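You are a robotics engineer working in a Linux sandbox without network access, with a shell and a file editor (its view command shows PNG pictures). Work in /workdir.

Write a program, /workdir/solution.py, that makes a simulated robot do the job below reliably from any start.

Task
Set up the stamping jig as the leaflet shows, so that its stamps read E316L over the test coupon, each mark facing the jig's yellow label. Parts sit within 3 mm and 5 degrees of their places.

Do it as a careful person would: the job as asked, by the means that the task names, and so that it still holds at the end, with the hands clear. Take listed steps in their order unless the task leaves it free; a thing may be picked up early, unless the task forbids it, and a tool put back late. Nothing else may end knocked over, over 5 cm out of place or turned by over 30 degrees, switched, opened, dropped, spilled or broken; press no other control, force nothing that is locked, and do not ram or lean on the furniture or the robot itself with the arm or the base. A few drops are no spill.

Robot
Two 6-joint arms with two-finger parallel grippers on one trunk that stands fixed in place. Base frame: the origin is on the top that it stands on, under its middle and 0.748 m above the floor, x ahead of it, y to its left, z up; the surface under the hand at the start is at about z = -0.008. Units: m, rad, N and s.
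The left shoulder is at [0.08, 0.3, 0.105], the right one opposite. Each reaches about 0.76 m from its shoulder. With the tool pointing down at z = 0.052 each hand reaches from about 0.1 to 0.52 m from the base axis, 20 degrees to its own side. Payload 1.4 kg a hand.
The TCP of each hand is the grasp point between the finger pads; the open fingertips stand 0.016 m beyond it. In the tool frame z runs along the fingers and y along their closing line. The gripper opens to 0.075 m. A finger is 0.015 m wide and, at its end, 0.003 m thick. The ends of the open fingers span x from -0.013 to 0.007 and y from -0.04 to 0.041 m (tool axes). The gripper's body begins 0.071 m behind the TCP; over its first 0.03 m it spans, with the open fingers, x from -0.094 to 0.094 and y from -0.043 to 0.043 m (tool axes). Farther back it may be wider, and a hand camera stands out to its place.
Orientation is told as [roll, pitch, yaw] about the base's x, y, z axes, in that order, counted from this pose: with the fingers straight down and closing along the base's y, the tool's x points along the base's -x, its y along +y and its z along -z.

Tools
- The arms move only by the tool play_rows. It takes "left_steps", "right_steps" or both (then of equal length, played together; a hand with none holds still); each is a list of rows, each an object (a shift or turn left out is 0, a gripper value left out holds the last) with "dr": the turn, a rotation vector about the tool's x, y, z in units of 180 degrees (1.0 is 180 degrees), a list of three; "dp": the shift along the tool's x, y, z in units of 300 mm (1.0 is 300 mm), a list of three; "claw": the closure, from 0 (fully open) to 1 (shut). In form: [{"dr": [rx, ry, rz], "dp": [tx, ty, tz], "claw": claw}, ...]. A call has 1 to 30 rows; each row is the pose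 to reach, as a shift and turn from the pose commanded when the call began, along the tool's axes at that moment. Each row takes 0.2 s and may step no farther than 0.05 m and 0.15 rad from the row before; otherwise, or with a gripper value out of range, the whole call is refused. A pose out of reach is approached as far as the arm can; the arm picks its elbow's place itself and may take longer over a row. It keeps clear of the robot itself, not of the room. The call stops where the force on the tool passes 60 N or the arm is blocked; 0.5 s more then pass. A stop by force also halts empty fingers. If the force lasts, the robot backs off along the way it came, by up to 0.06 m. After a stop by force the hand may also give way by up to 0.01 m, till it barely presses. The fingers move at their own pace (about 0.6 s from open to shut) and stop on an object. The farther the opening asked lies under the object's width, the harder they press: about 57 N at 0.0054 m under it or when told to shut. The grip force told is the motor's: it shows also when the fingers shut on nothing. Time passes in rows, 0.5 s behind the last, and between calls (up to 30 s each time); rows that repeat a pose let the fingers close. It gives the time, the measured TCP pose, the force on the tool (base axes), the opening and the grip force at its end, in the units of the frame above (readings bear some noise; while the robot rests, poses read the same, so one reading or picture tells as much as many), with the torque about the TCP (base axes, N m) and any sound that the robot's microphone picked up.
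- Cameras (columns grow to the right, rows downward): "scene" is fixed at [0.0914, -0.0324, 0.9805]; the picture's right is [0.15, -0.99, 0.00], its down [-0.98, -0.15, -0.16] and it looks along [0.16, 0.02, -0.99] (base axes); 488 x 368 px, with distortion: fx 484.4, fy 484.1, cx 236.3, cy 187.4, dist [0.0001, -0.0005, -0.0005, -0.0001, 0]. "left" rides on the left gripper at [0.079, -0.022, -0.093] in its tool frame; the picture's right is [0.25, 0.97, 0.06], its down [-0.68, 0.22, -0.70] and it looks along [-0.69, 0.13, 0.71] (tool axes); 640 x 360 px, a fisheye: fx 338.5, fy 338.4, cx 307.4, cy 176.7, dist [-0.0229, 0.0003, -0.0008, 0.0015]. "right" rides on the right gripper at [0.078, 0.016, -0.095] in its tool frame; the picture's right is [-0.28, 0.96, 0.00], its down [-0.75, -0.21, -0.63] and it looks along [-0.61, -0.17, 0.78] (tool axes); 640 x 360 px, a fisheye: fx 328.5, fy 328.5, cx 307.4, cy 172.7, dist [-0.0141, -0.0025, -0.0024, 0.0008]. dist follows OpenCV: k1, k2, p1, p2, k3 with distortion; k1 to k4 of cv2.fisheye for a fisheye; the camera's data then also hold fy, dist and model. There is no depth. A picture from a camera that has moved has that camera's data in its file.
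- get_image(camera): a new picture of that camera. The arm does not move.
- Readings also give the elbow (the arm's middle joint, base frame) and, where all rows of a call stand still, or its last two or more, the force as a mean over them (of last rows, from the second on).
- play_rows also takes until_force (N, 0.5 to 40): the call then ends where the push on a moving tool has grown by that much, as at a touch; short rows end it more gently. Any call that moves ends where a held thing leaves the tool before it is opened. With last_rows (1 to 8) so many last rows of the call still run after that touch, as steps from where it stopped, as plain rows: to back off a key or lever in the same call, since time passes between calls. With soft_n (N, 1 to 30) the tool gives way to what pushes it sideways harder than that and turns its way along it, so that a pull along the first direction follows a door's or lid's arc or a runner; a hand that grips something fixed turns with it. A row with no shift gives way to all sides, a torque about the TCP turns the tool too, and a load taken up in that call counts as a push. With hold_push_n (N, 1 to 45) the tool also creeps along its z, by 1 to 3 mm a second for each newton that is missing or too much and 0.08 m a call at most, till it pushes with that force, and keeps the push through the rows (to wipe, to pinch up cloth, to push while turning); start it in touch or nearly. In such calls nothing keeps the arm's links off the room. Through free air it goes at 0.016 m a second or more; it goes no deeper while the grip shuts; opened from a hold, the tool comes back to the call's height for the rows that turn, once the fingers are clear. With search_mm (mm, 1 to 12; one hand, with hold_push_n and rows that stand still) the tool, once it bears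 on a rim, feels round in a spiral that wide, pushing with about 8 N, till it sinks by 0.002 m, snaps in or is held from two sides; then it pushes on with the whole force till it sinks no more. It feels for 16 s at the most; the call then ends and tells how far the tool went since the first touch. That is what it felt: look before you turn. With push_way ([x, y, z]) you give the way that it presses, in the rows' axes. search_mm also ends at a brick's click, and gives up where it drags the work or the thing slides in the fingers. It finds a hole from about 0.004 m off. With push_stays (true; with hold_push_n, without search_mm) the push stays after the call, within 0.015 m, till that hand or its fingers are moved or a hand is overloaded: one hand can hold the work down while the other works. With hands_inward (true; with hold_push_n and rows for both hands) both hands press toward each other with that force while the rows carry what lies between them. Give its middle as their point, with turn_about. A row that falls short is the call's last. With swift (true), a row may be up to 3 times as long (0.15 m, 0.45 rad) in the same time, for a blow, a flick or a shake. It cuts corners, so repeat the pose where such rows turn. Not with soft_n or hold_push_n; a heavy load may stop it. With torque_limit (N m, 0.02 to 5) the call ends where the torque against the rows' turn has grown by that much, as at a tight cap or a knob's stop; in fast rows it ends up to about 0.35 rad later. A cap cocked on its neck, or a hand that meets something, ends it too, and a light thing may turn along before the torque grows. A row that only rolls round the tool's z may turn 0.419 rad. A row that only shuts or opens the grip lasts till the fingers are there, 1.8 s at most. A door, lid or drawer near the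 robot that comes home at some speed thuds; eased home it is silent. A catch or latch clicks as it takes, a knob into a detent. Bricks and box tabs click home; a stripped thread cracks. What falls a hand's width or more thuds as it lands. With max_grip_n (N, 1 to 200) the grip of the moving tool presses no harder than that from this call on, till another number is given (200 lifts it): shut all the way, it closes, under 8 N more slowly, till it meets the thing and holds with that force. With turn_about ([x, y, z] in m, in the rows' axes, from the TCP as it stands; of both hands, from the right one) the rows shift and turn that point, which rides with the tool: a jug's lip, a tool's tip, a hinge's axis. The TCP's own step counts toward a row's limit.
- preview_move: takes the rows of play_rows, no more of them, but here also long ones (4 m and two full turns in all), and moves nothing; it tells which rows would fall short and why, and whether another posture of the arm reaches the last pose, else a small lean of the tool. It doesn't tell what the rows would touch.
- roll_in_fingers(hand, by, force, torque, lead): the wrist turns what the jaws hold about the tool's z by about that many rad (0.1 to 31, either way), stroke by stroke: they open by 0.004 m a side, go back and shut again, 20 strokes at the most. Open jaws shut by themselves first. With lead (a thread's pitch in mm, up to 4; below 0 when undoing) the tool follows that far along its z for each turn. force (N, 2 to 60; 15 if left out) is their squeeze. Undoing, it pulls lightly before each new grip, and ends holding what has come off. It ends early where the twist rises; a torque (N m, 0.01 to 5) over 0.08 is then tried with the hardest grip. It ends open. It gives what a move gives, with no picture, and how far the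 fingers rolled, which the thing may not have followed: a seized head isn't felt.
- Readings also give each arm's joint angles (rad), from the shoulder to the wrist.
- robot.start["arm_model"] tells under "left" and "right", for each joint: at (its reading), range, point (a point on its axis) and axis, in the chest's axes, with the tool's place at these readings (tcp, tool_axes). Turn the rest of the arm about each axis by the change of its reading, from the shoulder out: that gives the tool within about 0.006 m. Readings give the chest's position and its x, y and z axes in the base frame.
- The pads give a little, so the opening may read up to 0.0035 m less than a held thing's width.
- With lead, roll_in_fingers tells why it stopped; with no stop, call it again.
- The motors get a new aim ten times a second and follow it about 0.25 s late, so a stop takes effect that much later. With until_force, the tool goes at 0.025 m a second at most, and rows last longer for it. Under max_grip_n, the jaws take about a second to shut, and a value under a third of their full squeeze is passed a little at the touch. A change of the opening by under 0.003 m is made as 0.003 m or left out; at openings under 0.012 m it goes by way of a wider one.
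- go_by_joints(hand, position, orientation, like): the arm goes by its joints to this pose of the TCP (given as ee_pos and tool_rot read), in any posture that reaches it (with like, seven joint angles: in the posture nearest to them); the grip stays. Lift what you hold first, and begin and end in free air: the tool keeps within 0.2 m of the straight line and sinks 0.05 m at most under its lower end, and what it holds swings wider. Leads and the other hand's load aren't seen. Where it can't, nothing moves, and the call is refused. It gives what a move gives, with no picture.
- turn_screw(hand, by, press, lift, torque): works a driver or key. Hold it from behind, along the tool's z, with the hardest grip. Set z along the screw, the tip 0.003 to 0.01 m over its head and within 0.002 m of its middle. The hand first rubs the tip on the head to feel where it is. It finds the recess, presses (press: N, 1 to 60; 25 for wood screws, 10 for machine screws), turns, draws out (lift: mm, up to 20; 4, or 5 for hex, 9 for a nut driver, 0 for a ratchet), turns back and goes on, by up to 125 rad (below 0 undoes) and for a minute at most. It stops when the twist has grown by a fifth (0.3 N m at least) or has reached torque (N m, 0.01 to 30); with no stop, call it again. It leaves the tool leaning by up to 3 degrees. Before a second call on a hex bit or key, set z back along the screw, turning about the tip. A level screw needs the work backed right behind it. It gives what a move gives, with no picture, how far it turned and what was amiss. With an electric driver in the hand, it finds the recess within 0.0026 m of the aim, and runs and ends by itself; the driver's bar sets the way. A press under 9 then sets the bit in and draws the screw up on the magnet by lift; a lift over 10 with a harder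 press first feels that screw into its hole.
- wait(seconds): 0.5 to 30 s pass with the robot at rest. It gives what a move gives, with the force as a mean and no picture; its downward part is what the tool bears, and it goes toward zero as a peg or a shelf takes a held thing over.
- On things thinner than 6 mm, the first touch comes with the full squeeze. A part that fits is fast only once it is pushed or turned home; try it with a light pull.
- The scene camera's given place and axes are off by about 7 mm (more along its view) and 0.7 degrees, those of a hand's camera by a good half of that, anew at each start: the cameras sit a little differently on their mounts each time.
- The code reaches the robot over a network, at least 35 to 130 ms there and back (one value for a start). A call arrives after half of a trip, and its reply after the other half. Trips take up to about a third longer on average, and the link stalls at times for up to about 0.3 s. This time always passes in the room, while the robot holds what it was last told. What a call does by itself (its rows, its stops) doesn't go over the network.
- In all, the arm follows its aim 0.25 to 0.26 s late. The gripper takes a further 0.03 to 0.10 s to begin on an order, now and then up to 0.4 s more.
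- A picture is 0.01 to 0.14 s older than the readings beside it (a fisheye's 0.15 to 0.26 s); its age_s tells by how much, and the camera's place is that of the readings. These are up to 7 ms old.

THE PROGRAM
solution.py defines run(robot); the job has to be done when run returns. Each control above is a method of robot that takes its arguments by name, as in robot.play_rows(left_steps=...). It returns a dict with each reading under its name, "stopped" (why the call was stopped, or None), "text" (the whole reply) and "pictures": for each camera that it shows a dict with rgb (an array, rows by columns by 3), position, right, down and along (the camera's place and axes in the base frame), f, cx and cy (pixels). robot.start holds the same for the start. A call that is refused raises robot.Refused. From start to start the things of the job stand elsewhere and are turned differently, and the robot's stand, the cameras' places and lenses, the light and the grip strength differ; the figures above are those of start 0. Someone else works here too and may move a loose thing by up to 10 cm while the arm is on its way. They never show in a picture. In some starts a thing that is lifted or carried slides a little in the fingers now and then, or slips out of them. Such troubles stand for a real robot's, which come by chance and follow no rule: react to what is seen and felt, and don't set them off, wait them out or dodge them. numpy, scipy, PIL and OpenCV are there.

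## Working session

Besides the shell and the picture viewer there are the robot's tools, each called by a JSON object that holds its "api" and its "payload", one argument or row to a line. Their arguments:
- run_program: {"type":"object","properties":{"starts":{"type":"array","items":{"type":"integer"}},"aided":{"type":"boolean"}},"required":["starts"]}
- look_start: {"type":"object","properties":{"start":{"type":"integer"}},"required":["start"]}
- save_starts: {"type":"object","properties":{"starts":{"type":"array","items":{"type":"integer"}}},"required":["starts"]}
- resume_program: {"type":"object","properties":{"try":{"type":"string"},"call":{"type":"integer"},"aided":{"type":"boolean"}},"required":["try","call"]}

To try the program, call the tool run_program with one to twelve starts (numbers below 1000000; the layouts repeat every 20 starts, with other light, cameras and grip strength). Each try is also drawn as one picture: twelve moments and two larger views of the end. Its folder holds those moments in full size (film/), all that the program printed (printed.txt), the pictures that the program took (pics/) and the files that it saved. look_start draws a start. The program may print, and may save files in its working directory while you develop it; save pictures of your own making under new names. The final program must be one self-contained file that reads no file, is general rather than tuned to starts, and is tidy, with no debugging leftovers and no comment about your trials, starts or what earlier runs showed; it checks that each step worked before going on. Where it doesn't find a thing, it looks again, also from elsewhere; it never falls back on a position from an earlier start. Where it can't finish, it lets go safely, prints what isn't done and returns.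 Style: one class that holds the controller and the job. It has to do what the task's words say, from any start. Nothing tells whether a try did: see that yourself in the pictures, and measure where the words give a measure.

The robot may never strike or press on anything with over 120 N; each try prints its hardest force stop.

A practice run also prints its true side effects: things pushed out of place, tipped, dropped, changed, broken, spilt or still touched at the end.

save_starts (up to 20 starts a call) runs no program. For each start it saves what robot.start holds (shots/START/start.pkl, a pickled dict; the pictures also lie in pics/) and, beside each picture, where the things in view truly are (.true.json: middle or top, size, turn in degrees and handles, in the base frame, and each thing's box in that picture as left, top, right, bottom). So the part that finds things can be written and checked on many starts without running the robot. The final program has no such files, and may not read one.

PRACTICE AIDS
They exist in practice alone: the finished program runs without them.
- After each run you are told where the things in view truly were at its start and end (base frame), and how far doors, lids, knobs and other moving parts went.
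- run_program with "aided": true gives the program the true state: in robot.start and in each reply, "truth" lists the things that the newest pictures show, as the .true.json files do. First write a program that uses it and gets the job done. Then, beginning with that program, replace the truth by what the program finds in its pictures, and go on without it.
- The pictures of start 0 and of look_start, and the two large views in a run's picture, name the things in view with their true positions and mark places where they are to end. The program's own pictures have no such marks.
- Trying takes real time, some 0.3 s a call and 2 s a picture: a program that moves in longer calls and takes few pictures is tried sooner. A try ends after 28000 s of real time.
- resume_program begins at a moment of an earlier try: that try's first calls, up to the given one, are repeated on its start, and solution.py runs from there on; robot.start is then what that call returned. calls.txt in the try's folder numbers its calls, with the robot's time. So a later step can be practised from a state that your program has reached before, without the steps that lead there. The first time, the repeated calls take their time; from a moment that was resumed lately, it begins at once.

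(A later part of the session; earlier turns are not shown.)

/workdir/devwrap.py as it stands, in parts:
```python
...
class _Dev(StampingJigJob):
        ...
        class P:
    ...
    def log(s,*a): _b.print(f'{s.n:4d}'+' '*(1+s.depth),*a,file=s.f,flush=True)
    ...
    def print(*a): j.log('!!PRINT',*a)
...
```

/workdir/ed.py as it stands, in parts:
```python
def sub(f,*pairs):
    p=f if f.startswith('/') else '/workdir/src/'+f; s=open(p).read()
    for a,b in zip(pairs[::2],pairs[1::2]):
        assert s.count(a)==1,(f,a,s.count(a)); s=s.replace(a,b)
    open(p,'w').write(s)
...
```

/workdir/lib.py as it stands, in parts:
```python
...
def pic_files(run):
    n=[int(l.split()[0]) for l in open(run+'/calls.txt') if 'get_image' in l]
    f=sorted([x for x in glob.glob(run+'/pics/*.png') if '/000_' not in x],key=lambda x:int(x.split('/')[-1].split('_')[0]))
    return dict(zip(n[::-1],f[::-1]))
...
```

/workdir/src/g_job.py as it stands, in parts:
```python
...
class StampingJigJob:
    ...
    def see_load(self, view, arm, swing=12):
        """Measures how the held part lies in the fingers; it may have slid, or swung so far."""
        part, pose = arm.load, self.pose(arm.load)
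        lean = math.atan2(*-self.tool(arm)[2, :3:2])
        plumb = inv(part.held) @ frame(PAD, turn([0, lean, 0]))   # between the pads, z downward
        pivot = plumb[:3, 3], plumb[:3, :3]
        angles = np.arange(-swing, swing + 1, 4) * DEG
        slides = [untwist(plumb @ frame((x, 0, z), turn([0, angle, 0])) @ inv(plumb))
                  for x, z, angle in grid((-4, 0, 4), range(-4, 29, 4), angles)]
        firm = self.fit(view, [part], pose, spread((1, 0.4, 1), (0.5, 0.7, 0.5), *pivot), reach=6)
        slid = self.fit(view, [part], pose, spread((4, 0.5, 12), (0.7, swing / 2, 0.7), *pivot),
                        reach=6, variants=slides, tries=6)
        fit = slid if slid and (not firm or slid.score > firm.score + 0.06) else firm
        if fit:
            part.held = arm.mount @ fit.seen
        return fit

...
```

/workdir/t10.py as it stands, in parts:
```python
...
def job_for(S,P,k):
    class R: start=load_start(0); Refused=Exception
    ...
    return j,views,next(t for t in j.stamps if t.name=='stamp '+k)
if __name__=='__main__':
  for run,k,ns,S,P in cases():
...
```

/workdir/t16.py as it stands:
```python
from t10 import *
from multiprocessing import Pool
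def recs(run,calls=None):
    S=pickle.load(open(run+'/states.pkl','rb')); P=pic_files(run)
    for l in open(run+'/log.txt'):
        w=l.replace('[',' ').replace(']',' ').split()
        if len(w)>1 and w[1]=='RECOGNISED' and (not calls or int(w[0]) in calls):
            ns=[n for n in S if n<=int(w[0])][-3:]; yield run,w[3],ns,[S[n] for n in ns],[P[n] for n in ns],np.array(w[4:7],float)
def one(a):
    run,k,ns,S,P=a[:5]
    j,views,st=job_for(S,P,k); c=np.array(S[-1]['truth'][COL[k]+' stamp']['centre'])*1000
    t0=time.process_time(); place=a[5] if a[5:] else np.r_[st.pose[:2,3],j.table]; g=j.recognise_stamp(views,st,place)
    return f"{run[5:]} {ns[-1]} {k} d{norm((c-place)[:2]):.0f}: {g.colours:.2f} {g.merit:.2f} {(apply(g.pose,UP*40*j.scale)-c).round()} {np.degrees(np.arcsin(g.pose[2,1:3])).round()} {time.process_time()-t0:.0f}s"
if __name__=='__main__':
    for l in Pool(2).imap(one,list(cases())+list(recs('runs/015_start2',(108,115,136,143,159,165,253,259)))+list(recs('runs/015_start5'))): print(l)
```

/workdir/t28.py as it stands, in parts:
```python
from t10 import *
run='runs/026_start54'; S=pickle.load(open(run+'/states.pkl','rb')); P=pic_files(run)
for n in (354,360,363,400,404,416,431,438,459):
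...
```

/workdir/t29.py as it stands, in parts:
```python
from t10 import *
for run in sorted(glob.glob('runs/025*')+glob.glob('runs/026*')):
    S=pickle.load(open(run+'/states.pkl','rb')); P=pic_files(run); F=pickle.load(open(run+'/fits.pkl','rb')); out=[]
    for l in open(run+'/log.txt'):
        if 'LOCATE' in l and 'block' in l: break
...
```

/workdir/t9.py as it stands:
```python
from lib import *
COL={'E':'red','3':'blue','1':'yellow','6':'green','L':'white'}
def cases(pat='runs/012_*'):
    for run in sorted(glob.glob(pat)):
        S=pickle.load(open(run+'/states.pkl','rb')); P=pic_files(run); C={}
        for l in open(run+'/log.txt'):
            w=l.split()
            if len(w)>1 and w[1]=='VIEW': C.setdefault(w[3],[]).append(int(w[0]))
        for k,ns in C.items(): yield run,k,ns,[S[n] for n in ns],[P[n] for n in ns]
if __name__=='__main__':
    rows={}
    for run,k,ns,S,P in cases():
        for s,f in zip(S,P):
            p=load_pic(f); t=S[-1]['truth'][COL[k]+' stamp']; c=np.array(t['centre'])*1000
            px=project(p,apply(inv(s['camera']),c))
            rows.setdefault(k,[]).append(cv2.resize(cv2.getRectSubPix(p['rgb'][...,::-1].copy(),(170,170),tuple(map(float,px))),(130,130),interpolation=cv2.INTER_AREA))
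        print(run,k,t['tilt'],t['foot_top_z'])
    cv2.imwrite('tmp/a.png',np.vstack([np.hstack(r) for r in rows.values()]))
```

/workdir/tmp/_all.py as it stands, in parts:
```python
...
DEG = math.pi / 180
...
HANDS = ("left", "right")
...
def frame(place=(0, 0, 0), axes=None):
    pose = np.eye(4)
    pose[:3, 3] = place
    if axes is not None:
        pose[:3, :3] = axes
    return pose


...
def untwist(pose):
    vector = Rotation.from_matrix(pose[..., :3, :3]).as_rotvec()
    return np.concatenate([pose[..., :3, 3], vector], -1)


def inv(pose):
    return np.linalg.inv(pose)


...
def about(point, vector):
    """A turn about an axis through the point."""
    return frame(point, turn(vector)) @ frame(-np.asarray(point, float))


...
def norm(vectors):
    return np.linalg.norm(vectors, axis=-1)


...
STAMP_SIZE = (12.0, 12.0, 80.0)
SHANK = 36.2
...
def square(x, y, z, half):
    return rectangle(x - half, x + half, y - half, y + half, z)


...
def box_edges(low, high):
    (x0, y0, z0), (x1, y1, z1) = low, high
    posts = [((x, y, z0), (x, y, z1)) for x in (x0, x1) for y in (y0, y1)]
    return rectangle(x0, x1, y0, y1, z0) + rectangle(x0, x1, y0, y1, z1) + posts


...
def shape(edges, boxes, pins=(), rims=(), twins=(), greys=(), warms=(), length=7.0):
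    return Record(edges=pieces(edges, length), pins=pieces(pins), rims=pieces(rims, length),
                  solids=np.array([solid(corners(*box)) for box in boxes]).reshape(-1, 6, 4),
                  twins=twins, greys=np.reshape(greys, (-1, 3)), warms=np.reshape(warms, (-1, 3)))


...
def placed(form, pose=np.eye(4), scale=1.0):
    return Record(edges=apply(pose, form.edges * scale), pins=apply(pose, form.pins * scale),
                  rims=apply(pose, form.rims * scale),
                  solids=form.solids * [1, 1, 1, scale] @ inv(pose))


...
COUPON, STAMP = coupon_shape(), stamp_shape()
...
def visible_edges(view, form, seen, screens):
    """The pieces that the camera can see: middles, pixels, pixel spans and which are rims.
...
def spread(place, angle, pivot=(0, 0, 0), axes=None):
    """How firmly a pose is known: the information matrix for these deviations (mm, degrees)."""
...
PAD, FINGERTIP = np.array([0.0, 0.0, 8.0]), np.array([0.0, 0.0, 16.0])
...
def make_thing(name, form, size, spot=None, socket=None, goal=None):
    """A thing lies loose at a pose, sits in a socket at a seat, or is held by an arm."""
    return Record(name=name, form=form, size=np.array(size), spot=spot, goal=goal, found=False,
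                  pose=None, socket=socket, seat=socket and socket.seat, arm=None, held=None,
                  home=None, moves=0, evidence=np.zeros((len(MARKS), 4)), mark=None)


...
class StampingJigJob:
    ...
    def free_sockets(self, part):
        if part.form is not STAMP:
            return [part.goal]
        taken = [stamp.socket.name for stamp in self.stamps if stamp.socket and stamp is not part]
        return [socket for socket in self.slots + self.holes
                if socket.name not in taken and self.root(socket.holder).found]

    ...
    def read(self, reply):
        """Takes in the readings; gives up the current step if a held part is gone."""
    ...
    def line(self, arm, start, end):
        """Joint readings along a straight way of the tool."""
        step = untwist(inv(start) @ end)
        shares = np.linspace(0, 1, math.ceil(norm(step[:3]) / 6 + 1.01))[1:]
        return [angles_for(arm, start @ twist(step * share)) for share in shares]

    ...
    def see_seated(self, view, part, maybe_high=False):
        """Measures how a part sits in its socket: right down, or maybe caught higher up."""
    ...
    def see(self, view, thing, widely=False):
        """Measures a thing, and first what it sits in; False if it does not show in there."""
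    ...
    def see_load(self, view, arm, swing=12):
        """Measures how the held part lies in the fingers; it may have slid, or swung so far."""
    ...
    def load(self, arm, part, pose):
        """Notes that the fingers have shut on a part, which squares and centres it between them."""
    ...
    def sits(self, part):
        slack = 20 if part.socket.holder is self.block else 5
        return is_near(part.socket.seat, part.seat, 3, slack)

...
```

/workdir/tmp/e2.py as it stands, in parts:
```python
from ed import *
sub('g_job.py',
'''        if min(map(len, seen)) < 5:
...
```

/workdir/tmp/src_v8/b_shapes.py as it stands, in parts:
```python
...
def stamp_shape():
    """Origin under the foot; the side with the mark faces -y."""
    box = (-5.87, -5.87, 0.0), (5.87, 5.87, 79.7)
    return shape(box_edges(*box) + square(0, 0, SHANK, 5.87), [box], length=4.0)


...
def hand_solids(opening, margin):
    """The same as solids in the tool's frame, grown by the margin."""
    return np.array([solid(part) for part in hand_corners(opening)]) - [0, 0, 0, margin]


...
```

View /workdir/tmp/a.png

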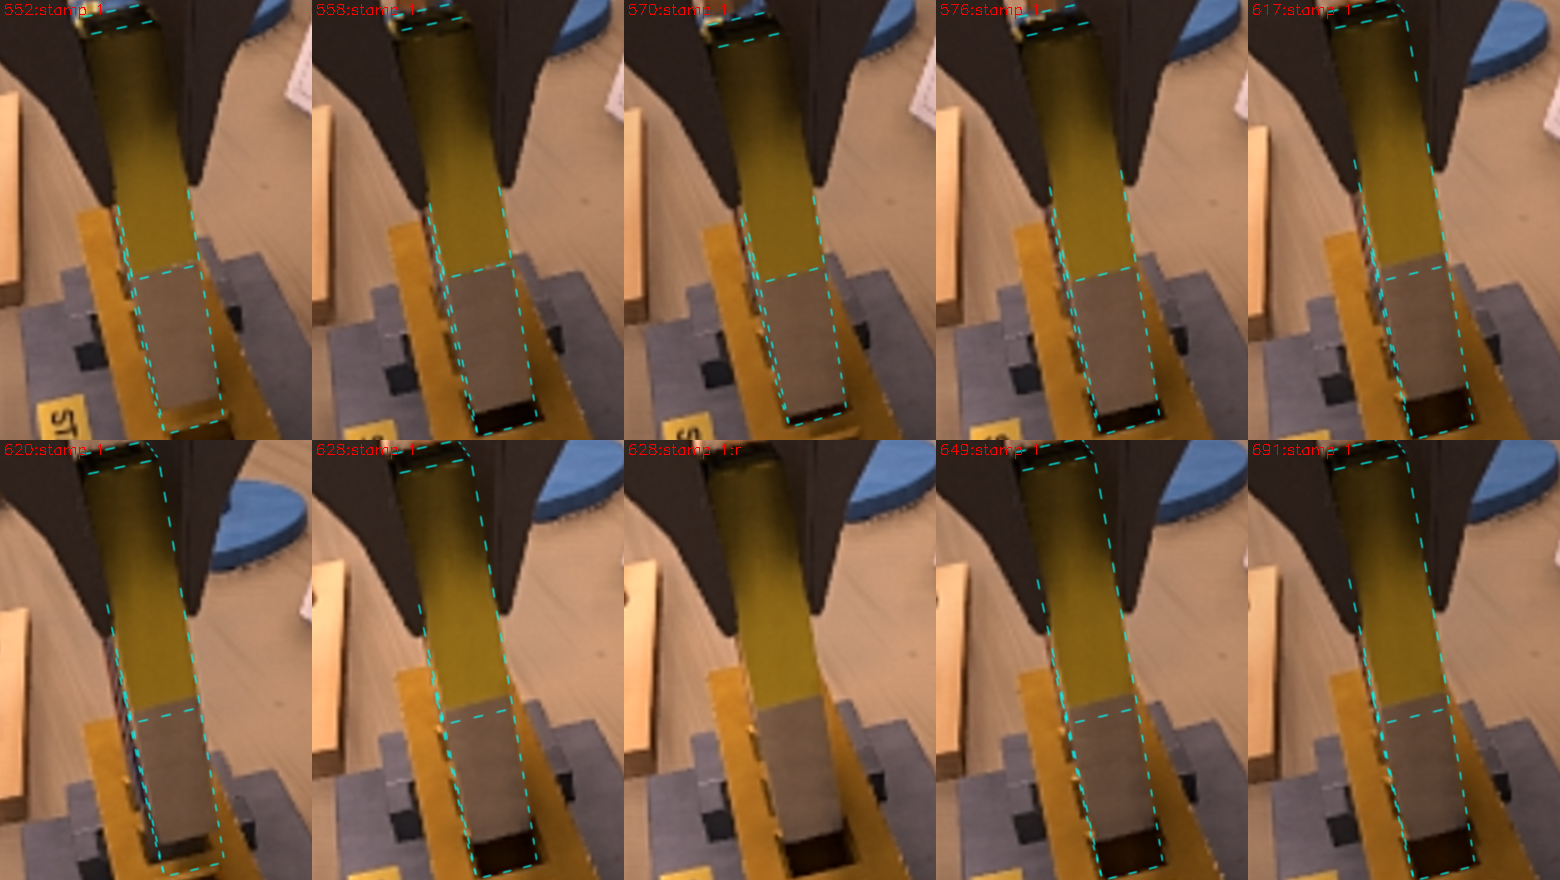

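```bash
cd /workdir && sed -n 1,60p src/b_shapes.py | grep -v '^$' | sed -n 14,60p; cat > t30.py <<'E'
"""held-stamp benchmark"""
from t10 import *
import re,os
from multiprocessing import Pool
def collect():
    C=[]
    for run in sorted(glob.glob('runs/025*')+glob.glob('runs/026*')+glob.glob('runs/027*')):
        if run.endswith('026_start54'): continue
        S=pickle.load(open(run+'/states.pkl','rb')); P=pic_files(run); cur=None
        def seen(n,name): return inv(S[n]['camera'])@next(t[2] for t in S[n]['things'] if t[0]==name)
        for l in open(run+'/log.txt'):
            w=l.split(); n=int(w[0])
            if w[1]=='PUT' and w[2]=='stamp': cur=[]; name='stamp '+w[3]
            elif w[1] in('PUT','PICK') or '!!' in l or 'BLOCKED' in l: cur=None
            elif cur is not None and w[1]=='load': cur.append(n)
            elif cur and 'LOWER in' in l:
                ref=seen(n+1,name)
                for k in cur[::-1]:
                    C.append((run,k,name,S[k],P[k],ref))
                    if norm((seen(k,name)-ref)[:3,3])>2: break
                cur=None
        if run.endswith('027_start63'):
            C+=[(run+'*',k,'stamp 1',S[k],P[k],seen(552,'stamp 1')) for k in (550,552,558,568,570,576,582)]
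    return C
if not os.path.exists('tmp/held.pkl'): pickle.dump(collect(),open('tmp/held.pkl','wb'))
C=pickle.load(open('tmp/held.pkl','rb'))
PERT=[(0,0),(6,0),(-6,0),(0,-5),(4,-10)]
def one(c):
    run,n,name,s,f,ref=c; j,(v,),st=job_for([s],[f],name[-1]); arm=j.arms[HANDS.index(s['hand'])]
    arm.mount=np.linalg.lstsq(hand_solids(12,1.5)[1],s['screens'][0],rcond=None)[0]
    j.tool=lambda a: s['camera']@inv(arm.mount); arm.load=st; st.arm=arm; st.socket=None; st.found=True; H=arm.mount@ref; out=[]
    for a,z in PERT:
        st.held=about(PAD,(0,a*DEG,0))@H@frame((0,0,-z)); r=j.see_load(v,arm); e=untwist(inv(H)@st.held)
        out.append(np.r_[norm(e[:2]),e[2],norm(e[3:5])/DEG,r.score if r else 0])
    return out
if __name__=='__main__':
    k=int(sys.argv[1]); D=[c for i,c in enumerate(C) if i%k==0 or '*' in c[0]]; t=time.time(); R=np.array(Pool(2).map(one,D))
    print(len(C),len(D),round(time.time()-t),'s')
    for i,p in enumerate(PERT): print(p,'>1',(R[:,i,0]>1).sum(),'>2',(R[:,i,0]>2).sum(),'z>2',(abs(R[:,i,1])>2).sum(),'med',np.median(abs(R[:,i]),0),'unseen',(R[:,i,3]==0).sum(),'score5%',np.percentile(R[:,i,3],5).round(2))
    print(*[f'{c[0][5:8]}_{c[0][14:]}:{c[1]}{c[2][-1]}={r[0,0]:.1f}' for c,r in zip(D,R) if r[0,0]>1.2 or '*' in c[0]])
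    pickle.dump((D,R),open('tmp/held_r.pkl','wb'))
E
python3 t30.py 3
```

```text
HALF_TURN = level((0, 0, 0), math.pi)
END_OVER_END = about(UP * STAMP_SIZE / 2, (math.pi, 0, 0))
def loop(points):
    return [(points[i - 1], points[i]) for i in range(len(points))]
def rectangle(x0, x1, y0, y1, z):
    return loop([(x0, y0, z), (x1, y0, z), (x1, y1, z), (x0, y1, z)])
def square(x, y, z, half):
    return rectangle(x - half, x + half, y - half, y + half, z)
def circle(x, y, z, radius, sides=8):
    radius /= math.cos(math.pi / sides)
    angles = (np.arange(sides) + 0.5) * 2 * math.pi / sides
    return loop([(x + radius * math.cos(a), y + radius * math.sin(a), z) for a in angles])
def box_edges(low, high):
    (x0, y0, z0), (x1, y1, z1) = low, high
    posts = [((x, y, z0), (x, y, z1)) for x in (x0, x1) for y in (y0, y1)]
    return rectangle(x0, x1, y0, y1, z0) + rectangle(x0, x1, y0, y1, z1) + posts
def corners(low, high):
    return np.array(list(itertools.product(*zip(low, high))), float)
def solid(points):
    """The six faces of a convex solid, each as outward normal and offset."""
    faces = ConvexHull(points).equations
    return faces[np.unique(faces.round(4), axis=0, return_index=True)[1]]
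def pieces(edges, length=7.0):
    cut = [np.zeros((0, 2, 3))]
    for a, b in np.array(edges, float).reshape(-1, 2, 3):
        points = np.linspace(a, b, max(1, round(norm(b - a) / length)) + 1)
        cut.append(np.stack([points[:-1], points[1:]], 1))
    return np.concatenate(cut)
518 177 124 s
(0, 0) >1 2 >2 1 z>2 0 med [0.11 0.06 0.12 0.37] unseen 0 score5% 0.29
(6, 0) >1 73 >2 53 z>2 3 med [0.5  0.33 0.57 0.38] unseen 0 score5% 0.27
(-6, 0) >1 39 >2 24 z>2 1 med [0.3  0.47 0.61 0.38] unseen 0 score5% 0.29
(0, -5) >1 46 >2 21 z>2 46 med [0.3  0.6  0.36 0.38] unseen 0 score5% 0.29
(4, -10) >1 67 >2 46 z>2 26 med [0.48 0.5  0.59 0.38] unseen 0 score5% 0.29
027_63*:5501=0.3 027_63*:5521=0.2 027_63*:5581=5.3 027_63*:5681=0.2 027_63*:5701=1.0 027_63*:5761=0.1 027_63*:5821=1.0
```

```bash
cd /workdir && python3 - <<'E'
s=open('t30.py').read()
s=s.replace("PERT=[","""def variant(w,rim,ws=None,wt=None):
    box = (-5.87, -5.87, 0.0), (5.87, 5.87, 79.7); E=box_edges(*box); foot,top,posts=E[:4],E[4:8],E[8:]
    f=shape(posts+top*(wt or w)+square(0,0,SHANK,5.87)*(ws or w)+([] if rim else foot*w),[box],rims=foot*w if rim else [],length=4.0)
    STAMP.edges,STAMP.rims=f.edges,f.rims
if len(sys.argv)>2: variant(*map(int,sys.argv[2:]))
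PERT=[""")
open('t30.py','w').write(s)
E
python3 t30.py 3 1 1; python3 t30.py 3 3 1; python3 t30.py 3 3 1 3 1;  python3 t30.py 3 3 0 3 1
```

```text
518 177 147 s
(0, 0) >1 2 >2 0 z>2 0 med [0.12 0.07 0.12 0.36] unseen 0 score5% 0.28
(6, 0) >1 62 >2 45 z>2 6 med [0.37 0.3  0.44 0.37] unseen 0 score5% 0.26
(-6, 0) >1 41 >2 25 z>2 5 med [0.3  0.49 0.57 0.37] unseen 0 score5% 0.28
(0, -5) >1 38 >2 16 z>2 49 med [0.28 0.58 0.36 0.37] unseen 0 score5% 0.28
(4, -10) >1 51 >2 33 z>2 31 med [0.34 0.51 0.46 0.37] unseen 0 score5% 0.29
027_63*:5501=0.3 027_63*:5521=0.2 027_63*:5581=1.5 027_63*:5681=0.2 027_63*:5701=0.3 027_63*:5761=0.1 027_63*:5821=1.0
518 177 191 s
(0, 0) >1 12 >2 3 z>2 2 med [0.18 0.1  0.2  0.42] unseen 0 score5% 0.32
(6, 0) >1 47 >2 24 z>2 10 med [0.32 0.34 0.48 0.43] unseen 0 score5% 0.31
(-6, 0) >1 34 >2 17 z>2 5 med [0.29 0.44 0.46 0.43] unseen 0 score5% 0.33
(0, -5) >1 38 >2 12 z>2 24 med [0.3  0.44 0.41 0.43] unseen 0 score5% 0.33
(4, -10) >1 45 >2 25 z>2 18 med [0.3  0.48 0.52 0.43] unseen 0 score5% 0.33
025_41:2983=6.5 026_52:2941=1.5 026_55:413L=2.8 027_63:8931=2.8 027_63*:5501=0.5 027_63*:5521=0.7 027_63*:5581=1.6 027_63*:5681=0.3 027_63*:5701=1.7 027_63*:5761=1.5 027_63*:5821=1.6
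518 177 182 s
(0, 0) >1 14 >2 4 z>2 2 med [0.18 0.09 0.22 0.42] unseen 0 score5% 0.29
(6, 0) >1 50 >2 33 z>2 12 med [0.29 0.42 0.6  0.42] unseen 1 score5% 0.26
(-6, 0) >1 44 >2 28 z>2 6 med [0.31 0.51 0.64 0.43] unseen 0 score5% 0.29
(0, -5) >1 36 >2 10 z>2 30 med [0.31 0.59 0.5  0.42] unseen 0 score5% 0.29
(4, -10) >1 41 >2 21 z>2 22 med [0.31 0.62 0.61 0.43] unseen 0 score5% 0.29
025_41:2983=5.8 025_43:326E=3.0 026_52:249E=3.1 026_55:2913=2.5 027_63*:5501=0.4 027_63*:5521=0.5 027_63*:5581=1.4 027_63*:5681=0.3 027_63*:5701=1.7 027_63*:5761=1.5 027_63*:5821=1.5
Still running in the background as job /tmp/bash_jobs.1000/7d7b864f62c9 (pid 11216).
```

```bash
cd /workdir && sleep 100; cat /tmp/bash_jobs.1000/7d7b864f62c9/stdout | tail -7; cat > t31.py <<'E'
import sys
A=sys.argv[1].split(','); sys.argv=sys.argv[:1]+['1']+sys.argv[2:]
from t30 import *
ims=[]
for a in A:
    key,p=(a.split('/')+['0'])[:2]; c=next(c for c in C if f'{c[0][5:8]}_{c[0][14:]}:{c[1]}{c[2][-1]}'==key)
    run,n,name,s,f,ref=c; j,(v,),st=job_for([s],[f],name[-1]); arm=j.arms[HANDS.index(s['hand'])]
    arm.mount=np.linalg.lstsq(hand_solids(12,1.5)[1],s['screens'][0],rcond=None)[0]
    j.tool=lambda a: s['camera']@inv(arm.mount); arm.load=st; st.arm=arm; st.socket=None; st.found=True; H=arm.mount@ref
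    an,z=PERT[int(p)]; st.held=about(PAD,(0,an*DEG,0))@H@frame((0,0,-z)); r=j.see_load(v,arm)
    for seen,lab in ((ref,'ref'),(r.seen,f'{a} {r.score:.2f}')):
        Z=2.4; im=cv2.resize(cv2.imread(f),None,fx=Z,fy=Z,interpolation=cv2.INTER_CUBIC)
        m,px,sp=visible_edges(v,placed(STAMP,scale=j.scale),seen,v.screens)[:3]
        for p_,s_ in zip(px,sp): cv2.line(im,*[tuple(int(x) for x in ((p_+k*s_+.5)*Z-.5)*16) for k in(-.15,.15)],(255,255,0),1,cv2.LINE_AA,4)
        if lab=='ref': cc=(px.min(0)+px.max(0))/2*Z
        im=cv2.getRectSubPix(im,(195,440),tuple(map(float,cc.round())))[::-1,::-1].copy(); cv2.putText(im,lab,(3,14),0,.45,(0,0,255)); ims.append(im)
while len(ims)%8: ims.append(ims[0]*0)
cv2.imwrite('tmp/a.png',np.vstack([np.hstack(ims[i:i+8]) for i in range(0,len(ims),8)]))
E
python3 t31.py 025_41:2983,026_52:2941,026_55:413L,027_63:8931 3 1
```

```text
518 177 145 s
(0, 0) >1 13 >2 5 z>2 2 med [0.19 0.08 0.22 0.43] unseen 0 score5% 0.32
(6, 0) >1 61 >2 45 z>2 9 med [0.36 0.4  0.71 0.44] unseen 0 score5% 0.32
(-6, 0) >1 42 >2 22 z>2 4 med [0.29 0.48 0.68 0.44] unseen 0 score5% 0.33
(0, -5) >1 45 >2 20 z>2 31 med [0.36 0.63 0.59 0.44] unseen 0 score5% 0.33
(4, -10) >1 53 >2 36 z>2 15 med [0.34 0.59 0.7  0.44] unseen 0 score5% 0.33
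025_43:326E=4.5 026_50:341L=3.3 026_53:381E=9.3 027_63*:5501=0.4 027_63*:5521=0.5 027_63*:5581=5.5 027_63*:5681=0.3 027_63*:5701=1.1 027_63*:5761=1.5 027_63*:5821=1.6 027_74:3776=4.5
```

View /workdir/tmp/a.png

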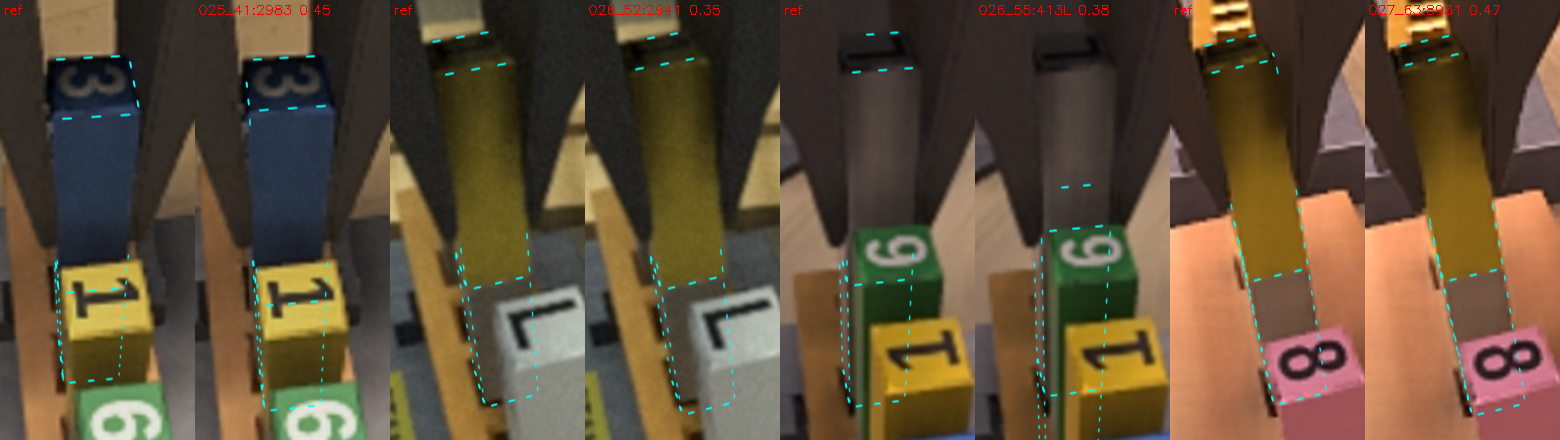

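```bash
cd /workdir && cat > t32.py <<'E'
from t30 import *
def two(c):
    run,n,name,s,f,ref=c; j,(v,),st=job_for([s],[f],name[-1]); arm=j.arms[HANDS.index(s['hand'])]
    arm.mount=np.linalg.lstsq(hand_solids(12,1.5)[1],s['screens'][0],rcond=None)[0]
    j.tool=lambda a: s['camera']@inv(arm.mount); arm.load=st; st.arm=arm; st.socket=None; st.found=True; H=arm.mount@ref; out=[]
    fit=j.fit
    def spy(*a,**k):
        r=fit(*a,**k)
        if r: e=untwist(inv(ref)@r.seen); out.append([norm(e[:2]),abs(e[2]),r.score,r.merit])
        else: e=untwist(inv(H)@st.held); out.append([norm(e[:2]),abs(e[2]),-1,-99])
        return r
    j.fit=spy
    for a,z in PERT:
        st.held=about(PAD,(0,a*DEG,0))@H@frame((0,0,-z)); j.see_load(v,arm)
    return np.reshape(out,(-1,2,4))
if __name__=='__main__':
    k=int(sys.argv[1]); D=[c for i,c in enumerate(C) if i%k==0 or '*' in c[0]]
    pickle.dump(np.array(Pool(2).map(two,D)),open('tmp/held_'+'_'.join(sys.argv[2:])+'.pkl','wb'))
E
(python3 t32.py 2 1 0; python3 t32.py 2 1 1; python3 t32.py 2 2 1; python3 t32.py 2 3 1) > tmp/t32.out 2>&1; cat tmp/t32.out
```

```text
Still running in the background as job /tmp/bash_jobs.1000/b4eda6cfed9b (pid 11291).
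```

```bash
cd /workdir && cat > t33.py <<'E'
import pickle,numpy as np,sys
for v in sys.argv[1:]:
    R=pickle.load(open(f'tmp/held_{v}.pkl','rb')); print(v,len(R),'slid wrong',(R[:,:,1,0]>1.5).sum(0),'firm wrong',(R[:,:,0,0]>1.5).sum(0))
    for ds,dm in ((.06,-99),(.03,-99),(.03,2),(.03,3),(.03,4),(.04,3),(.06,3),(0,3),(0,5)):
        use=(R[:,:,1,2]>R[:,:,0,2]+ds)&(R[:,:,1,3]>R[:,:,0,3]+dm); E=np.where(use[...,None],R[:,:,1],R[:,:,0])
        print('  ',ds,dm,'xy>1.5',(E[...,0]>1.5).sum(0),'xy>3',(E[...,0]>3).sum(0),'z>3',(E[...,1]>3).sum(0))
E
python3 t33.py 1_0 1_1 2_1 3_1
```

```text
1_0 262 slid wrong [47 84 40 59 76] firm wrong [  0 262 262  17 262]
   0.06 -99 xy>1.5 [  1 106  46  54  91] xy>3 [ 1 69 21 12 54] z>3 [ 0  1  1 66 37]
   0.03 -99 xy>1.5 [14 90 43 55 78] xy>3 [ 6 44 15 13 42] z>3 [ 0  2  1 26 21]
   0.03 2 xy>1.5 [12 93 44 57 78] xy>3 [ 5 48 17 13 42] z>3 [ 0  1  1 30 22]
   0.03 3 xy>1.5 [ 4 98 46 56 83] xy>3 [ 2 60 21 12 47] z>3 [ 0  1  1 59 27]
   0.03 4 xy>1.5 [  1 113  49  50  93] xy>3 [ 1 82 28 11 54] z>3 [ 0  0  1 78 41]
   0.04 3 xy>1.5 [ 4 98 46 55 84] xy>3 [ 2 60 21 12 48] z>3 [ 0  1  1 60 28]
   0.06 3 xy>1.5 [  1 106  46  54  93] xy>3 [ 1 72 22 12 56] z>3 [ 0  1  1 70 39]
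   0 3 xy>1.5 [ 5 98 46 56 83] xy>3 [ 2 60 21 12 46] z>3 [ 1  1  1 59 27]
   0 5 xy>1.5 [  0 129  57  43 101] xy>3 [  0 100  38  10  61] z>3 [  0   0   1 110  52]
1_1 262 slid wrong [27 61 35 43 61] firm wrong [  0 262 262  15 262]
   0.06 -99 xy>1.5 [ 1 87 43 40 75] xy>3 [ 0 62 25 10 42] z>3 [ 0  3  4 71 44]
   0.03 -99 xy>1.5 [10 64 37 41 63] xy>3 [ 3 30 15 10 31] z>3 [ 1  3  4 31 31]
   0.03 2 xy>1.5 [10 69 38 42 64] xy>3 [ 3 36 17 10 32] z>3 [ 0  3  4 36 33]
   0.03 3 xy>1.5 [ 4 81 43 42 68] xy>3 [ 0 54 24 10 36] z>3 [ 0  2  3 68 38]
   0.03 4 xy>1.5 [  1 101  47  35  79] xy>3 [ 0 77 31  8 43] z>3 [ 0  2  3 83 51]
   0.04 3 xy>1.5 [ 4 81 43 41 68] xy>3 [ 0 54 24 10 36] z>3 [ 0  2  3 69 38]
   0.06 3 xy>1.5 [ 1 89 43 40 77] xy>3 [ 0 65 25 10 44] z>3 [ 0  2  3 80 47]
   0 3 xy>1.5 [ 5 81 43 42 68] xy>3 [ 0 53 24 10 35] z>3 [ 1  2  3 68 38]
   0 5 xy>1.5 [  1 118  54  31  91] xy>3 [ 0 97 42  7 57] z>3 [  0   2   3 110  66]
2_1 262 slid wrong [29 44 32 23 47] firm wrong [  0 262 262 113 262]
   0.06 -99 xy>1.5 [ 7 54 39 40 52] xy>3 [ 2 36 21  8 26] z>3 [ 3  4  3 50 21]
   0.03 -99 xy>1.5 [17 48 33 27 49] xy>3 [ 8 26 14 10 22] z>3 [ 5  6  3 18 15]
   0.03 2 xy>1.5 [16 48 34 28 49] xy>3 [ 7 26 16 10 22] z>3 [ 5  6  3 20 15]
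   0.03 3 xy>1.5 [ 9 51 37 30 49] xy>3 [ 3 31 19 10 22] z>3 [ 1  3  3 25 17]
   0.03 4 xy>1.5 [ 6 53 41 35 51] xy>3 [ 1 35 24  7 25] z>3 [ 1  1  2 47 19]
   0.04 3 xy>1.5 [ 9 51 37 30 49] xy>3 [ 3 31 19  9 22] z>3 [ 1  3  3 27 17]
   0.06 3 xy>1.5 [ 5 54 39 42 52] xy>3 [ 1 36 21  8 26] z>3 [ 1  3  3 52 21]
   0 3 xy>1.5 [ 9 51 37 30 48] xy>3 [ 3 31 19 10 21] z>3 [ 1  3  3 25 16]
   0 5 xy>1.5 [ 4 58 43 42 57] xy>3 [ 0 43 27  6 31] z>3 [ 1  1  1 72 26]
3_1 262 slid wrong [31 51 30 29 39] firm wrong [  1 262 262 139 262]
   0.06 -99 xy>1.5 [12 58 38 36 45] xy>3 [ 5 41 24 10 26] z>3 [ 4  2  6 35 19]
   0.03 -99 xy>1.5 [22 53 31 31 41] xy>3 [10 32 13 11 20] z>3 [ 5  7  8 20 13]
   0.03 2 xy>1.5 [19 53 33 31 41] xy>3 [ 7 33 15 11 20] z>3 [ 3  7  8 20 13]
   0.03 3 xy>1.5 [15 54 33 31 41] xy>3 [ 5 34 17 11 20] z>3 [ 2  5  7 21 13]
   0.03 4 xy>1.5 [12 56 35 32 44] xy>3 [ 4 38 19 10 24] z>3 [ 2  3  6 29 17]
   0.04 3 xy>1.5 [15 54 33 32 43] xy>3 [ 5 36 17 11 22] z>3 [ 2  4  7 23 15]
   0.06 3 xy>1.5 [10 58 39 36 45] xy>3 [ 3 41 25 10 26] z>3 [ 2  2  6 36 19]
   0 3 xy>1.5 [15 54 33 30 40] xy>3 [ 5 34 17 12 19] z>3 [ 2  5  7 15 12]
   0 5 xy>1.5 [10 58 41 35 44] xy>3 [ 3 42 28 10 24] z>3 [ 1  1  6 37 17]
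```

```bash
cd /workdir && cat > t34.py <<'E'
import glob,re,sys,numpy as np
for f in sorted(sum([glob.glob(f'runs/{a}*/log.txt') for a in sys.argv[1:]],[])):
    out=[]; what=''
    for l in open(f):
        w=l.split()
        if w[1] in('PICK','PUT','HAND_OVER'): what=w[1][:3]+(w[3][:3] if len(w)>3 else '')
        if w[1]=='load':
            v=[np.array(x.replace(',',' ').replace('None','0').split(),float) for x in re.findall(r'\[([^\]]*)\]',l)]
            if np.linalg.norm(v[2])>2.5: out.append(f'{w[0]} {what} {v[0][0]}/{v[0][1]} a{v[1][4]:.0f} x{v[2][0]:.0f} z{v[2][2]:.0f}')
    if out: print(f[5:-8],' | '.join(out[:5]))
E
python3 t34.py 025 026 027 020 019
```

```text
019_start1 130 PUTcou 0.15/0.47 a5 x3 z4 | 587 PIC1 0.19/0.28 a-2 x-2 z3 | 680 PUT1 0.33/0.39 a-1 x-2 z3
020_start10 300 PICL 0.29/0.38 a-1 x2 z-2
020_start13 888 PUTE 0.2/0.22 a-2 x-2 z2 | 934 PUTE 0.15/0.22 a1 x9 z2 | 976 PUTE 0.19/0.24 a2 x5 z2 | 997 PUTE 0.18/0.25 a9 x12 z-4
020_start14 309 PUT6 0.22/0.3 a-3 x3 z1
020_start16 273 PUT1 0.3/0.37 a1 x2 z-3 | 330 PUTL 0.28/0.34 a1 x2 z-3
020_start17 285 PUTE 0.27/0.34 a0 x2 z-4
020_start19 407 PIC1 0.32/0.38 a1 x-3 z2 | 633 HAN 0.26/0.36 a-2 x-3 z2
025_start41 177 PUT6 0.33/0.4 a1 x2 z-3 | 202 PICL 0.33/0.45 a-2 x1 z-4 | 249 PIC1 0.35/0.44 a-1 x2 z-3
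025_start42 317 PIC3 0.32/0.41 a2 x9 z11
025_start44 202 PICL 0.2/0.28 a-2 x-1 z-2 | 325 PUTE 0.29/0.35 a-0 x-1 z2
025_start45 137 PUTbar 0.41/0.51 a-1 x-0 z4
025_start46 117 PICbar 0.1/0.44 a-0 x1 z14 | 254 PICL 0.34/0.41 a-1 x1 z-2 | 301 PUT1 0.22/0.32 a2 x7 z4 | 338 PUT3 0.23/0.32 a-1 x2 z4
025_start47 248 PUT1 0.33/0.39 a-1 x1 z-2 | 277 PIC3 0.28/0.41 a-0 x2 z-3 | 311 PICE 0.31/0.43 a-1 x2 z-3
025_start49 350 PUT3 0.34/0.41 a5 x4 z-2 | 360 PUT3 0.26/0.39 a2 x3 z1
026_start50 330 PICL 0.28/0.39 a-1 x-0 z-3
026_start52 190 PICL 0.27/0.37 a-1 x1 z-2 | 236 PUTE 0.26/0.32 a5 x4 z-1 | 383 PUT6 0.2/0.29 a3 x4 z-2
026_start53 187 PICL 0.27/0.34 a-2 x-3 z-2 | 383 PUTE 0.26/0.43 a-1 x1 z17
026_start55 265 PUT3 0.2/0.31 a-4 x4 z16 | 275 PUT3 0.17/0.28 a-1 x-6 z-12 | 278 PUT3 0.25/0.34 a5 x2 z-4 | 282 PUT3 0.26/0.32 a7 x5 z1 | 313 PICE 0.32/0.41 a-1 x1 z-2
026_start56 100 PUTcou 0.46/0.52 a-2 x4 z-1 | 271 PUT1 0.39/0.47 a2 x5 z-2 | 278 PUT1 0.26/0.35 a-1 x-3 z2 | 315 PUTL 0.3/0.41 a-1 x2 z-4
026_start57 183 PICL 0.26/0.34 a-2 x-0 z-3 | 188 PUTL 0.21/0.29 a-1 x-1 z5
026_start58 125 PUTbar 0.33/0.45 a-1 x0 z3 | 195 PICL 0.23/0.4 a-0 x3 z-4 | 279 PIC1 0.23/0.34 a-1 x1 z-5 | 314 PIC1 0.27/0.4 a-2 x2 z10
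026_start59 275 PIC1 0.24/0.35 a-1 x2 z-3 | 311 PIC3 0.26/0.39 a-1 x2 z-3 | 328 PUT3 0.3/0.37 a-0 x4 z4
027_start48 134 PUTbar 0.39/0.45 a-2 x-0 z3
027_start54 272 PUT6 0.28/0.38 a-1 x4 z6
027_start61 237 PIC1 0.28/0.4 a-1 x1 z-2 | 309 PICE 0.29/0.36 a-0 x2 z-3
027_start62 208 PUTL 0.27/0.33 a7 x6 z-1 | 217 PUTL 0.27/0.36 a-7 x-6 z1
027_start63 154 PUTbar 0.15/0.45 a-3 x-0 z9 | 293 PICE 0.31/0.45 a-0 x3 z-4 | 558 PUT1 0.28/0.35 a6 x5 z-3 | 568 PUT1 0.29/0.39 a-6 x-5 z3 | 576 PUT1 0.3/0.37 a3 x3 z-3
027_start74 343 PUT3 0.28/0.4 a2 x5 z7
```

```bash
cd /workdir && sed -i 's/^PERT=.*/PERT=[(0,0),(5,0),(0,-5),(-3,-12)]/' t30.py && PYTHONPATH=. python3 - <<'E'
from ed import *
sub('g_job.py','spread((4, 0.5, 12), (0.7, swing / 2, 0.7), *pivot)','spread((2, 0.5, 12), (0.7, swing / 4, 0.7), *pivot)')
E
python3 t32.py 2 1 1; python3 t32.py 2 2 1; python3 t33.py 1_1 2_1
```

```text
1_1 262 slid wrong [ 13 124  27  36] firm wrong [  0 262  15 252]
   0.06 -99 xy>1.5 [  1 159  30  44] xy>3 [  0 117   4   2] z>3 [ 0  4 76 23]
   0.03 -99 xy>1.5 [  4 137  23  38] xy>3 [ 0 76  4  2] z>3 [ 0  7 33 15]
   0.03 2 xy>1.5 [  4 142  24  40] xy>3 [ 0 83  4  2] z>3 [ 0  7 39 17]
   0.03 3 xy>1.5 [  1 153  29  41] xy>3 [  0 106   4   2] z>3 [ 0  3 71 22]
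   0.03 4 xy>1.5 [  0 170  24  46] xy>3 [  0 135   4   3] z>3 [ 0  3 89 30]
   0.04 3 xy>1.5 [  1 153  29  41] xy>3 [  0 106   4   2] z>3 [ 0  3 71 22]
   0.06 3 xy>1.5 [  1 159  29  43] xy>3 [  0 118   4   2] z>3 [ 0  3 85 26]
   0 3 xy>1.5 [  1 153  29  41] xy>3 [  0 106   4   2] z>3 [ 0  3 71 22]
   0 5 xy>1.5 [  0 183  22  52] xy>3 [  0 159   4   2] z>3 [  0   1 119  39]
2_1 262 slid wrong [24 66 22 24] firm wrong [  0 262 113 243]
   0.06 -99 xy>1.5 [ 4 99 38 26] xy>3 [ 0 80  1  2] z>3 [ 1  2 46  5]
   0.03 -99 xy>1.5 [ 8 71 26 26] xy>3 [ 0 43  1  2] z>3 [ 3  5 17  4]
   0.03 2 xy>1.5 [ 8 72 26 26] xy>3 [ 0 44  1  2] z>3 [ 1  4 18  4]
   0.03 3 xy>1.5 [ 7 74 28 25] xy>3 [ 0 48  1  2] z>3 [ 0  4 27  6]
   0.03 4 xy>1.5 [ 7 90 37 26] xy>3 [ 0 71  1  2] z>3 [ 0  2 48  9]
   0.04 3 xy>1.5 [ 7 75 29 25] xy>3 [ 0 51  1  2] z>3 [ 0  4 28  6]
   0.06 3 xy>1.5 [ 4 99 40 25] xy>3 [ 0 80  1  2] z>3 [ 0  2 48  7]
   0 3 xy>1.5 [ 8 74 28 25] xy>3 [ 0 48  1  2] z>3 [ 0  4 27  6]
   0 5 xy>1.5 [  5 104  42  29] xy>3 [ 0 87  0  2] z>3 [ 0  1 73 15]
```

```bash
cd /workdir && cat t20.py; (time python3 t20.py) > tmp/t20_a.txt 2>&1; tail -5 tmp/t20_a.txt | cut -c1-1500
```

```text
from t16 import *
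def one(a):
    run,k,ns,S,P=a[:5]
    j,views,st=job_for(S,P,k); c=np.array(S[-1]['truth'][COL[k]+' stamp']['centre'])*1000
    if 'start1' in run[-6:] and k=='1': c=np.array([52,-160,9.])
    place=a[5] if a[5:] else np.r_[st.pose[:2,3],j.table]; g=j.recognise_stamp(views,st,place); m=j.middle_of(st,g.pose)
    return run[5:8]+run[14:],ns[-1],k,int(norm((c-place)[:2])),round(g.colours*g.merit,2),round(g.merit,2),'err',int(norm(m-c)),'off',int(norm((m-place)[:2]))
if __name__=='__main__':
    A=list(cases())+list(recs('runs/015_start2',(108,115,122,136,143,159,397)))+list(recs('runs/015_start5'))+list(recs('runs/016_start18',(256,393,509,528,542,558,565)))+[r for r in recs('runs/019_start1') if r[2][-1]<920]+list(recs('runs/019_start7',(230,402,411,421)))+list(recs('runs/021_start5',(301,312,322,341,363,735,794,804,814,824,834)))+[r for n,a in((8,356),(27,405),(32,385),(25,340)) for r in recs(f'runs/022_start{n}') if a<r[2][-1]<a+100]
    for r in Pool(2).map(one,A):
        if r[3]<120 or r[4]>.06: print(*r,end=' | ')
0120 82 3 60 0.27 0.38 err 7 off 54 | 0120 104 E 45 0.12 0.27 err 8 off 41 | 0120 126 L 94 0.21 0.43 err 8 off 94 | 0120 149 6 88 0.22 0.34 err 5 off 87 | 0120 172 1 39 0.2 0.33 err 8 off 33 | 01212 82 6 72 0.29 0.35 err 3 off 69 | 01212 105 1 42 0.17 0.33 err 4 off 39 | 01212 126 E 72 0.18 0.39 err 4 off 69 | 01212 148 L 97 0.09 0.32 err 9 off 90 | 01212 171 3 102 0.08 0.41 err 4 off 101 | 0122 80 3 61 0.18 0.41 err 4 off 59 | 0122 103 6 48 0.18 0.4 err 5 off 47 | 0122 126 E 68 0.16 0.39 err 6 off 68 | 0122 171 L 95 0.05 0.2 err 121 off 20 | 0125 81 L 91 0.28 0.38 err 10 off 89 | 0125 104 3 140 0.2 0.41 err 7 off 137 | 0125 127 E 116 0.11 0.36 err 9 off 109 | 0125 149 1 109 0.13 0.34 err 9 off 113 | 0125 170 6 111 0.28 0.4 err 10 off 108 | 0152 108 1 9 0.33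 0.44 err 5 off 8 | 0152 115 1 63 0.29 0.42 err 4 off 62 | 0152 122 1 82 0.23 0.38 err 2 off 85 | 0152 159 1 411 0.07 0.22 err 427 off 22 | 0152 397 1 467 0.17 0.3 err 400 off 70 | 0155 73 L 51 0.23 0.36 err 12 off 39 | 01618 256 L 8 0.33 0.38 err 4 off 5 | 01618 393 E 85 0.14 0.3 err 10 off 94 | 01618 509 E 74 0.23 0.41 err 10 off 83 | 0191 324 1 96 0.04 0.2 err 182 off 107 | 0191 334 1 174 0.08 0.21 err 228 off 55 | 0191 344 1 215 0.1 0.22 err 223 off 75 | 0191 354 1 211 0.07 0.23 err 224 off 7 | 0191 374 1 187 0.12 0.27 err 222 off 57 | 0191 384 1 221 0.09 0.31 err 195 off 56 | 0191 429 1 284 0.09 0.29 err 219 off 81 | 0191 492 1 311 0.09 0.19 err 247 off 123 | 0191 540 1 96 0.04 0.2 err 184 off 110 | 0191 550 1 170 0.1
real	6m49.611s
user	12m43.560s
sys	0m6.575s
```

```bash
cd /workdir && PYTHONPATH=. python3 - <<'E'
from ed import *
sub('b_shapes.py','''    """Origin under the foot; the side with the mark faces -y."""
    box = (-5.87, -5.87, 0.0), (5.87, 5.87, 79.7)
    return shape(box_edges(*box) + square(0, 0, SHANK, 5.87), [box], length=4.0)
''','''    """Origin under the foot; the side with the mark faces -y. Its few cross edges count twice."""
    box = (-5.87, -5.87, 0.0), (5.87, 5.87, 79.7)
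    foot, neck, top = (square(0, 0, z, 5.87) * 2 for z in (0.0, SHANK, 79.7))
    return shape(box_edges(*box)[-4:] + neck + top, [box], rims=foot, length=4.0)
''')
sub('g_job.py','''        fit = slid if slid and (not firm or slid.score > firm.score + 0.06) else firm
''','''        fit = firm or slid
        if slid and slid.score > fit.score + 0.05 and slid.merit > fit.merit + 3:
            fit = slid
''')
E
grep -n "rims" src/*.py | head -5;  python3 t20.py > tmp/t20_b.txt 2>&1; cat > t35.py <<'E'
import sys
def rd(f): return [x.split() for x in open(f).read().split('\n')[0].split('|') if x.strip()]
A={(r[0],r[1]):r for r in rd(sys.argv[1])}; B={(r[0],r[1]):r for r in rd(sys.argv[2])}
for n,D in (('a',A),('b',B)):
    good=[r for r in D.values() if int(r[7])<16]; bad=[r for r in D.values() if int(r[7])>=16]
    print(n,'good',len(good),'accepted',sum(float(r[4])>=.1 and float(r[5])>=.2 for r in good),'lowest',sorted(float(r[4]) for r in good)[:8],sorted(float(r[5]) for r in good)[:8],'bad>=.07',sum(float(r[4])>=.07 for r in bad),'bad>=.1',sorted((float(r[4]),float(r[5])) for r in bad if float(r[4])>=.1))
for k in A:
    if k in B and (int(A[k][7])<16)!=(int(B[k][7])<16): print(*A[k],'->',*B[k][4:])
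E
python3 t35.py tmp/t20_a.txt tmp/t20_b.txt
```

```text
src/b_shapes.py:2:# A shape has edges, upright round pins and rims (the outline of a plain face), all cut into short
src/b_shapes.py:61:def shape(edges, boxes, pins=(), rims=(), twins=(), greys=(), warms=(), length=7.0):
src/b_shapes.py:62:    return Record(edges=pieces(edges, length), pins=pieces(pins), rims=pieces(rims, length),
src/b_shapes.py:68:    return np.concatenate([form.edges, form.pins, form.rims])[:, 0]
src/b_shapes.py:73:                  rims=apply(pose, form.rims * scale),
a good 59 accepted 57 lowest [0.08, 0.09, 0.11, 0.12, 0.12, 0.12, 0.13, 0.14] [0.27, 0.28, 0.29, 0.3, 0.31, 0.31, 0.32, 0.33] bad>=.07 14 bad>=.1 [(0.1, 0.22), (0.12, 0.27), (0.12, 0.27), (0.17, 0.3)]
b good 58 accepted 56 lowest [0.08, 0.08, 0.11, 0.12, 0.13, 0.13, 0.13, 0.14] [0.27, 0.3, 0.31, 0.32, 0.32, 0.32, 0.33, 0.33] bad>=.07 17 bad>=.1 [(0.1, 0.23), (0.1, 0.25), (0.11, 0.24), (0.12, 0.28), (0.15, 0.28)]
0215 322 6 128 0.12 0.31 err 11 off 117 -> 0.07 0.2 err 17 off 113
```

```bash
cd /workdir && cat > t36.py <<'E'
from t10 import *
from multiprocessing import Pool
box = (-5.87, -5.87, 0.0), (5.87, 5.87, 79.7)
OLD=shape(box_edges(*box) + square(0, 0, SHANK, 5.87), [box], length=4.0); NEW=Record(edges=STAMP.edges,rims=STAMP.rims)
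def one(run):
    S=pickle.load(open(run+'/states.pkl','rb')); P=pic_files(run); out=[]; neg=[]
    for l in open(run+'/log.txt'):
        w=l.split()
        if w[1] in('seat','?seat') and w[2]=='stamp':
            n=int(w[0]); r=[]; q=[]
            j,(v,),st=job_for([S[n]],[P[n]],w[3]); j.calibrated=True
            if not st.socket: continue
            try: j.see(v,st.socket.holder)
            except RuntimeError: continue
            seat,sock=st.seat,st.socket
            free=[s for s in j.free_sockets(st) if s.holder is sock.holder and s is not sock]
            for F in (OLD,NEW):
                STAMP.edges,STAMP.rims=F.edges,F.rims; st.seat=seat; f=j.see_seated(v,st,'CHECK' in l); e=untwist(inv(sock.seat)@st.seat)
                r.append([f.score if f else 0,norm(e[:2]),abs(e[2]),norm(e[3:5])/DEG,abs(e[5])/DEG,j.sits(st),'CHECK' in l])
                if free:
                    g=make_thing('ghost',STAMP,STAMP_SIZE,socket=min(free,key=lambda s:norm((s.seat-sock.seat)[:3,3]))); f=j.see_seated(v,g,'CHECK' in l); q.append(f.score if f else 0)
            out.append(r); q and neg.append(q)
    return out,neg
R=Pool(2).map(one,sorted(glob.glob('runs/025*')+glob.glob('runs/027*')))
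A=np.concatenate([r[0] for r in R]); N=np.concatenate([r[1] for r in R])
for chk in(0,1):
  B=A[A[:,0,6]==chk]
  for i in(0,1): print(chk,'old' if i==0 else 'new',len(B),'unseen',(B[:,i,0]==0).sum(),'not sitting',(B[:,i,5]==0).sum(),np.percentile(B[:,i,:5],50,axis=0),np.percentile(B[:,i,1:5],97,axis=0))
print('ghosts',len(N),(N>0).sum(0),(N>.25).sum(0))
E
python3 t36.py
```

```text
0 old 565 unseen 0 not sitting 0 [0.4  0.2  0.17 0.3  0.82] [0.6  0.58 0.73 3.58]
0 new 565 unseen 0 not sitting 0 [0.41 0.25 0.22 0.35 0.76] [0.78 0.66 0.94 3.31]
1 old 96 unseen 0 not sitting 3 [0.4  0.16 0.57 0.28 0.52] [0.43 2.56 0.82 1.39]
1 new 96 unseen 0 not sitting 5 [0.41 0.22 0.74 0.4  0.52] [0.49 4.79 0.95 1.37]
ghosts 325 [26 36] [ 8 16]
```

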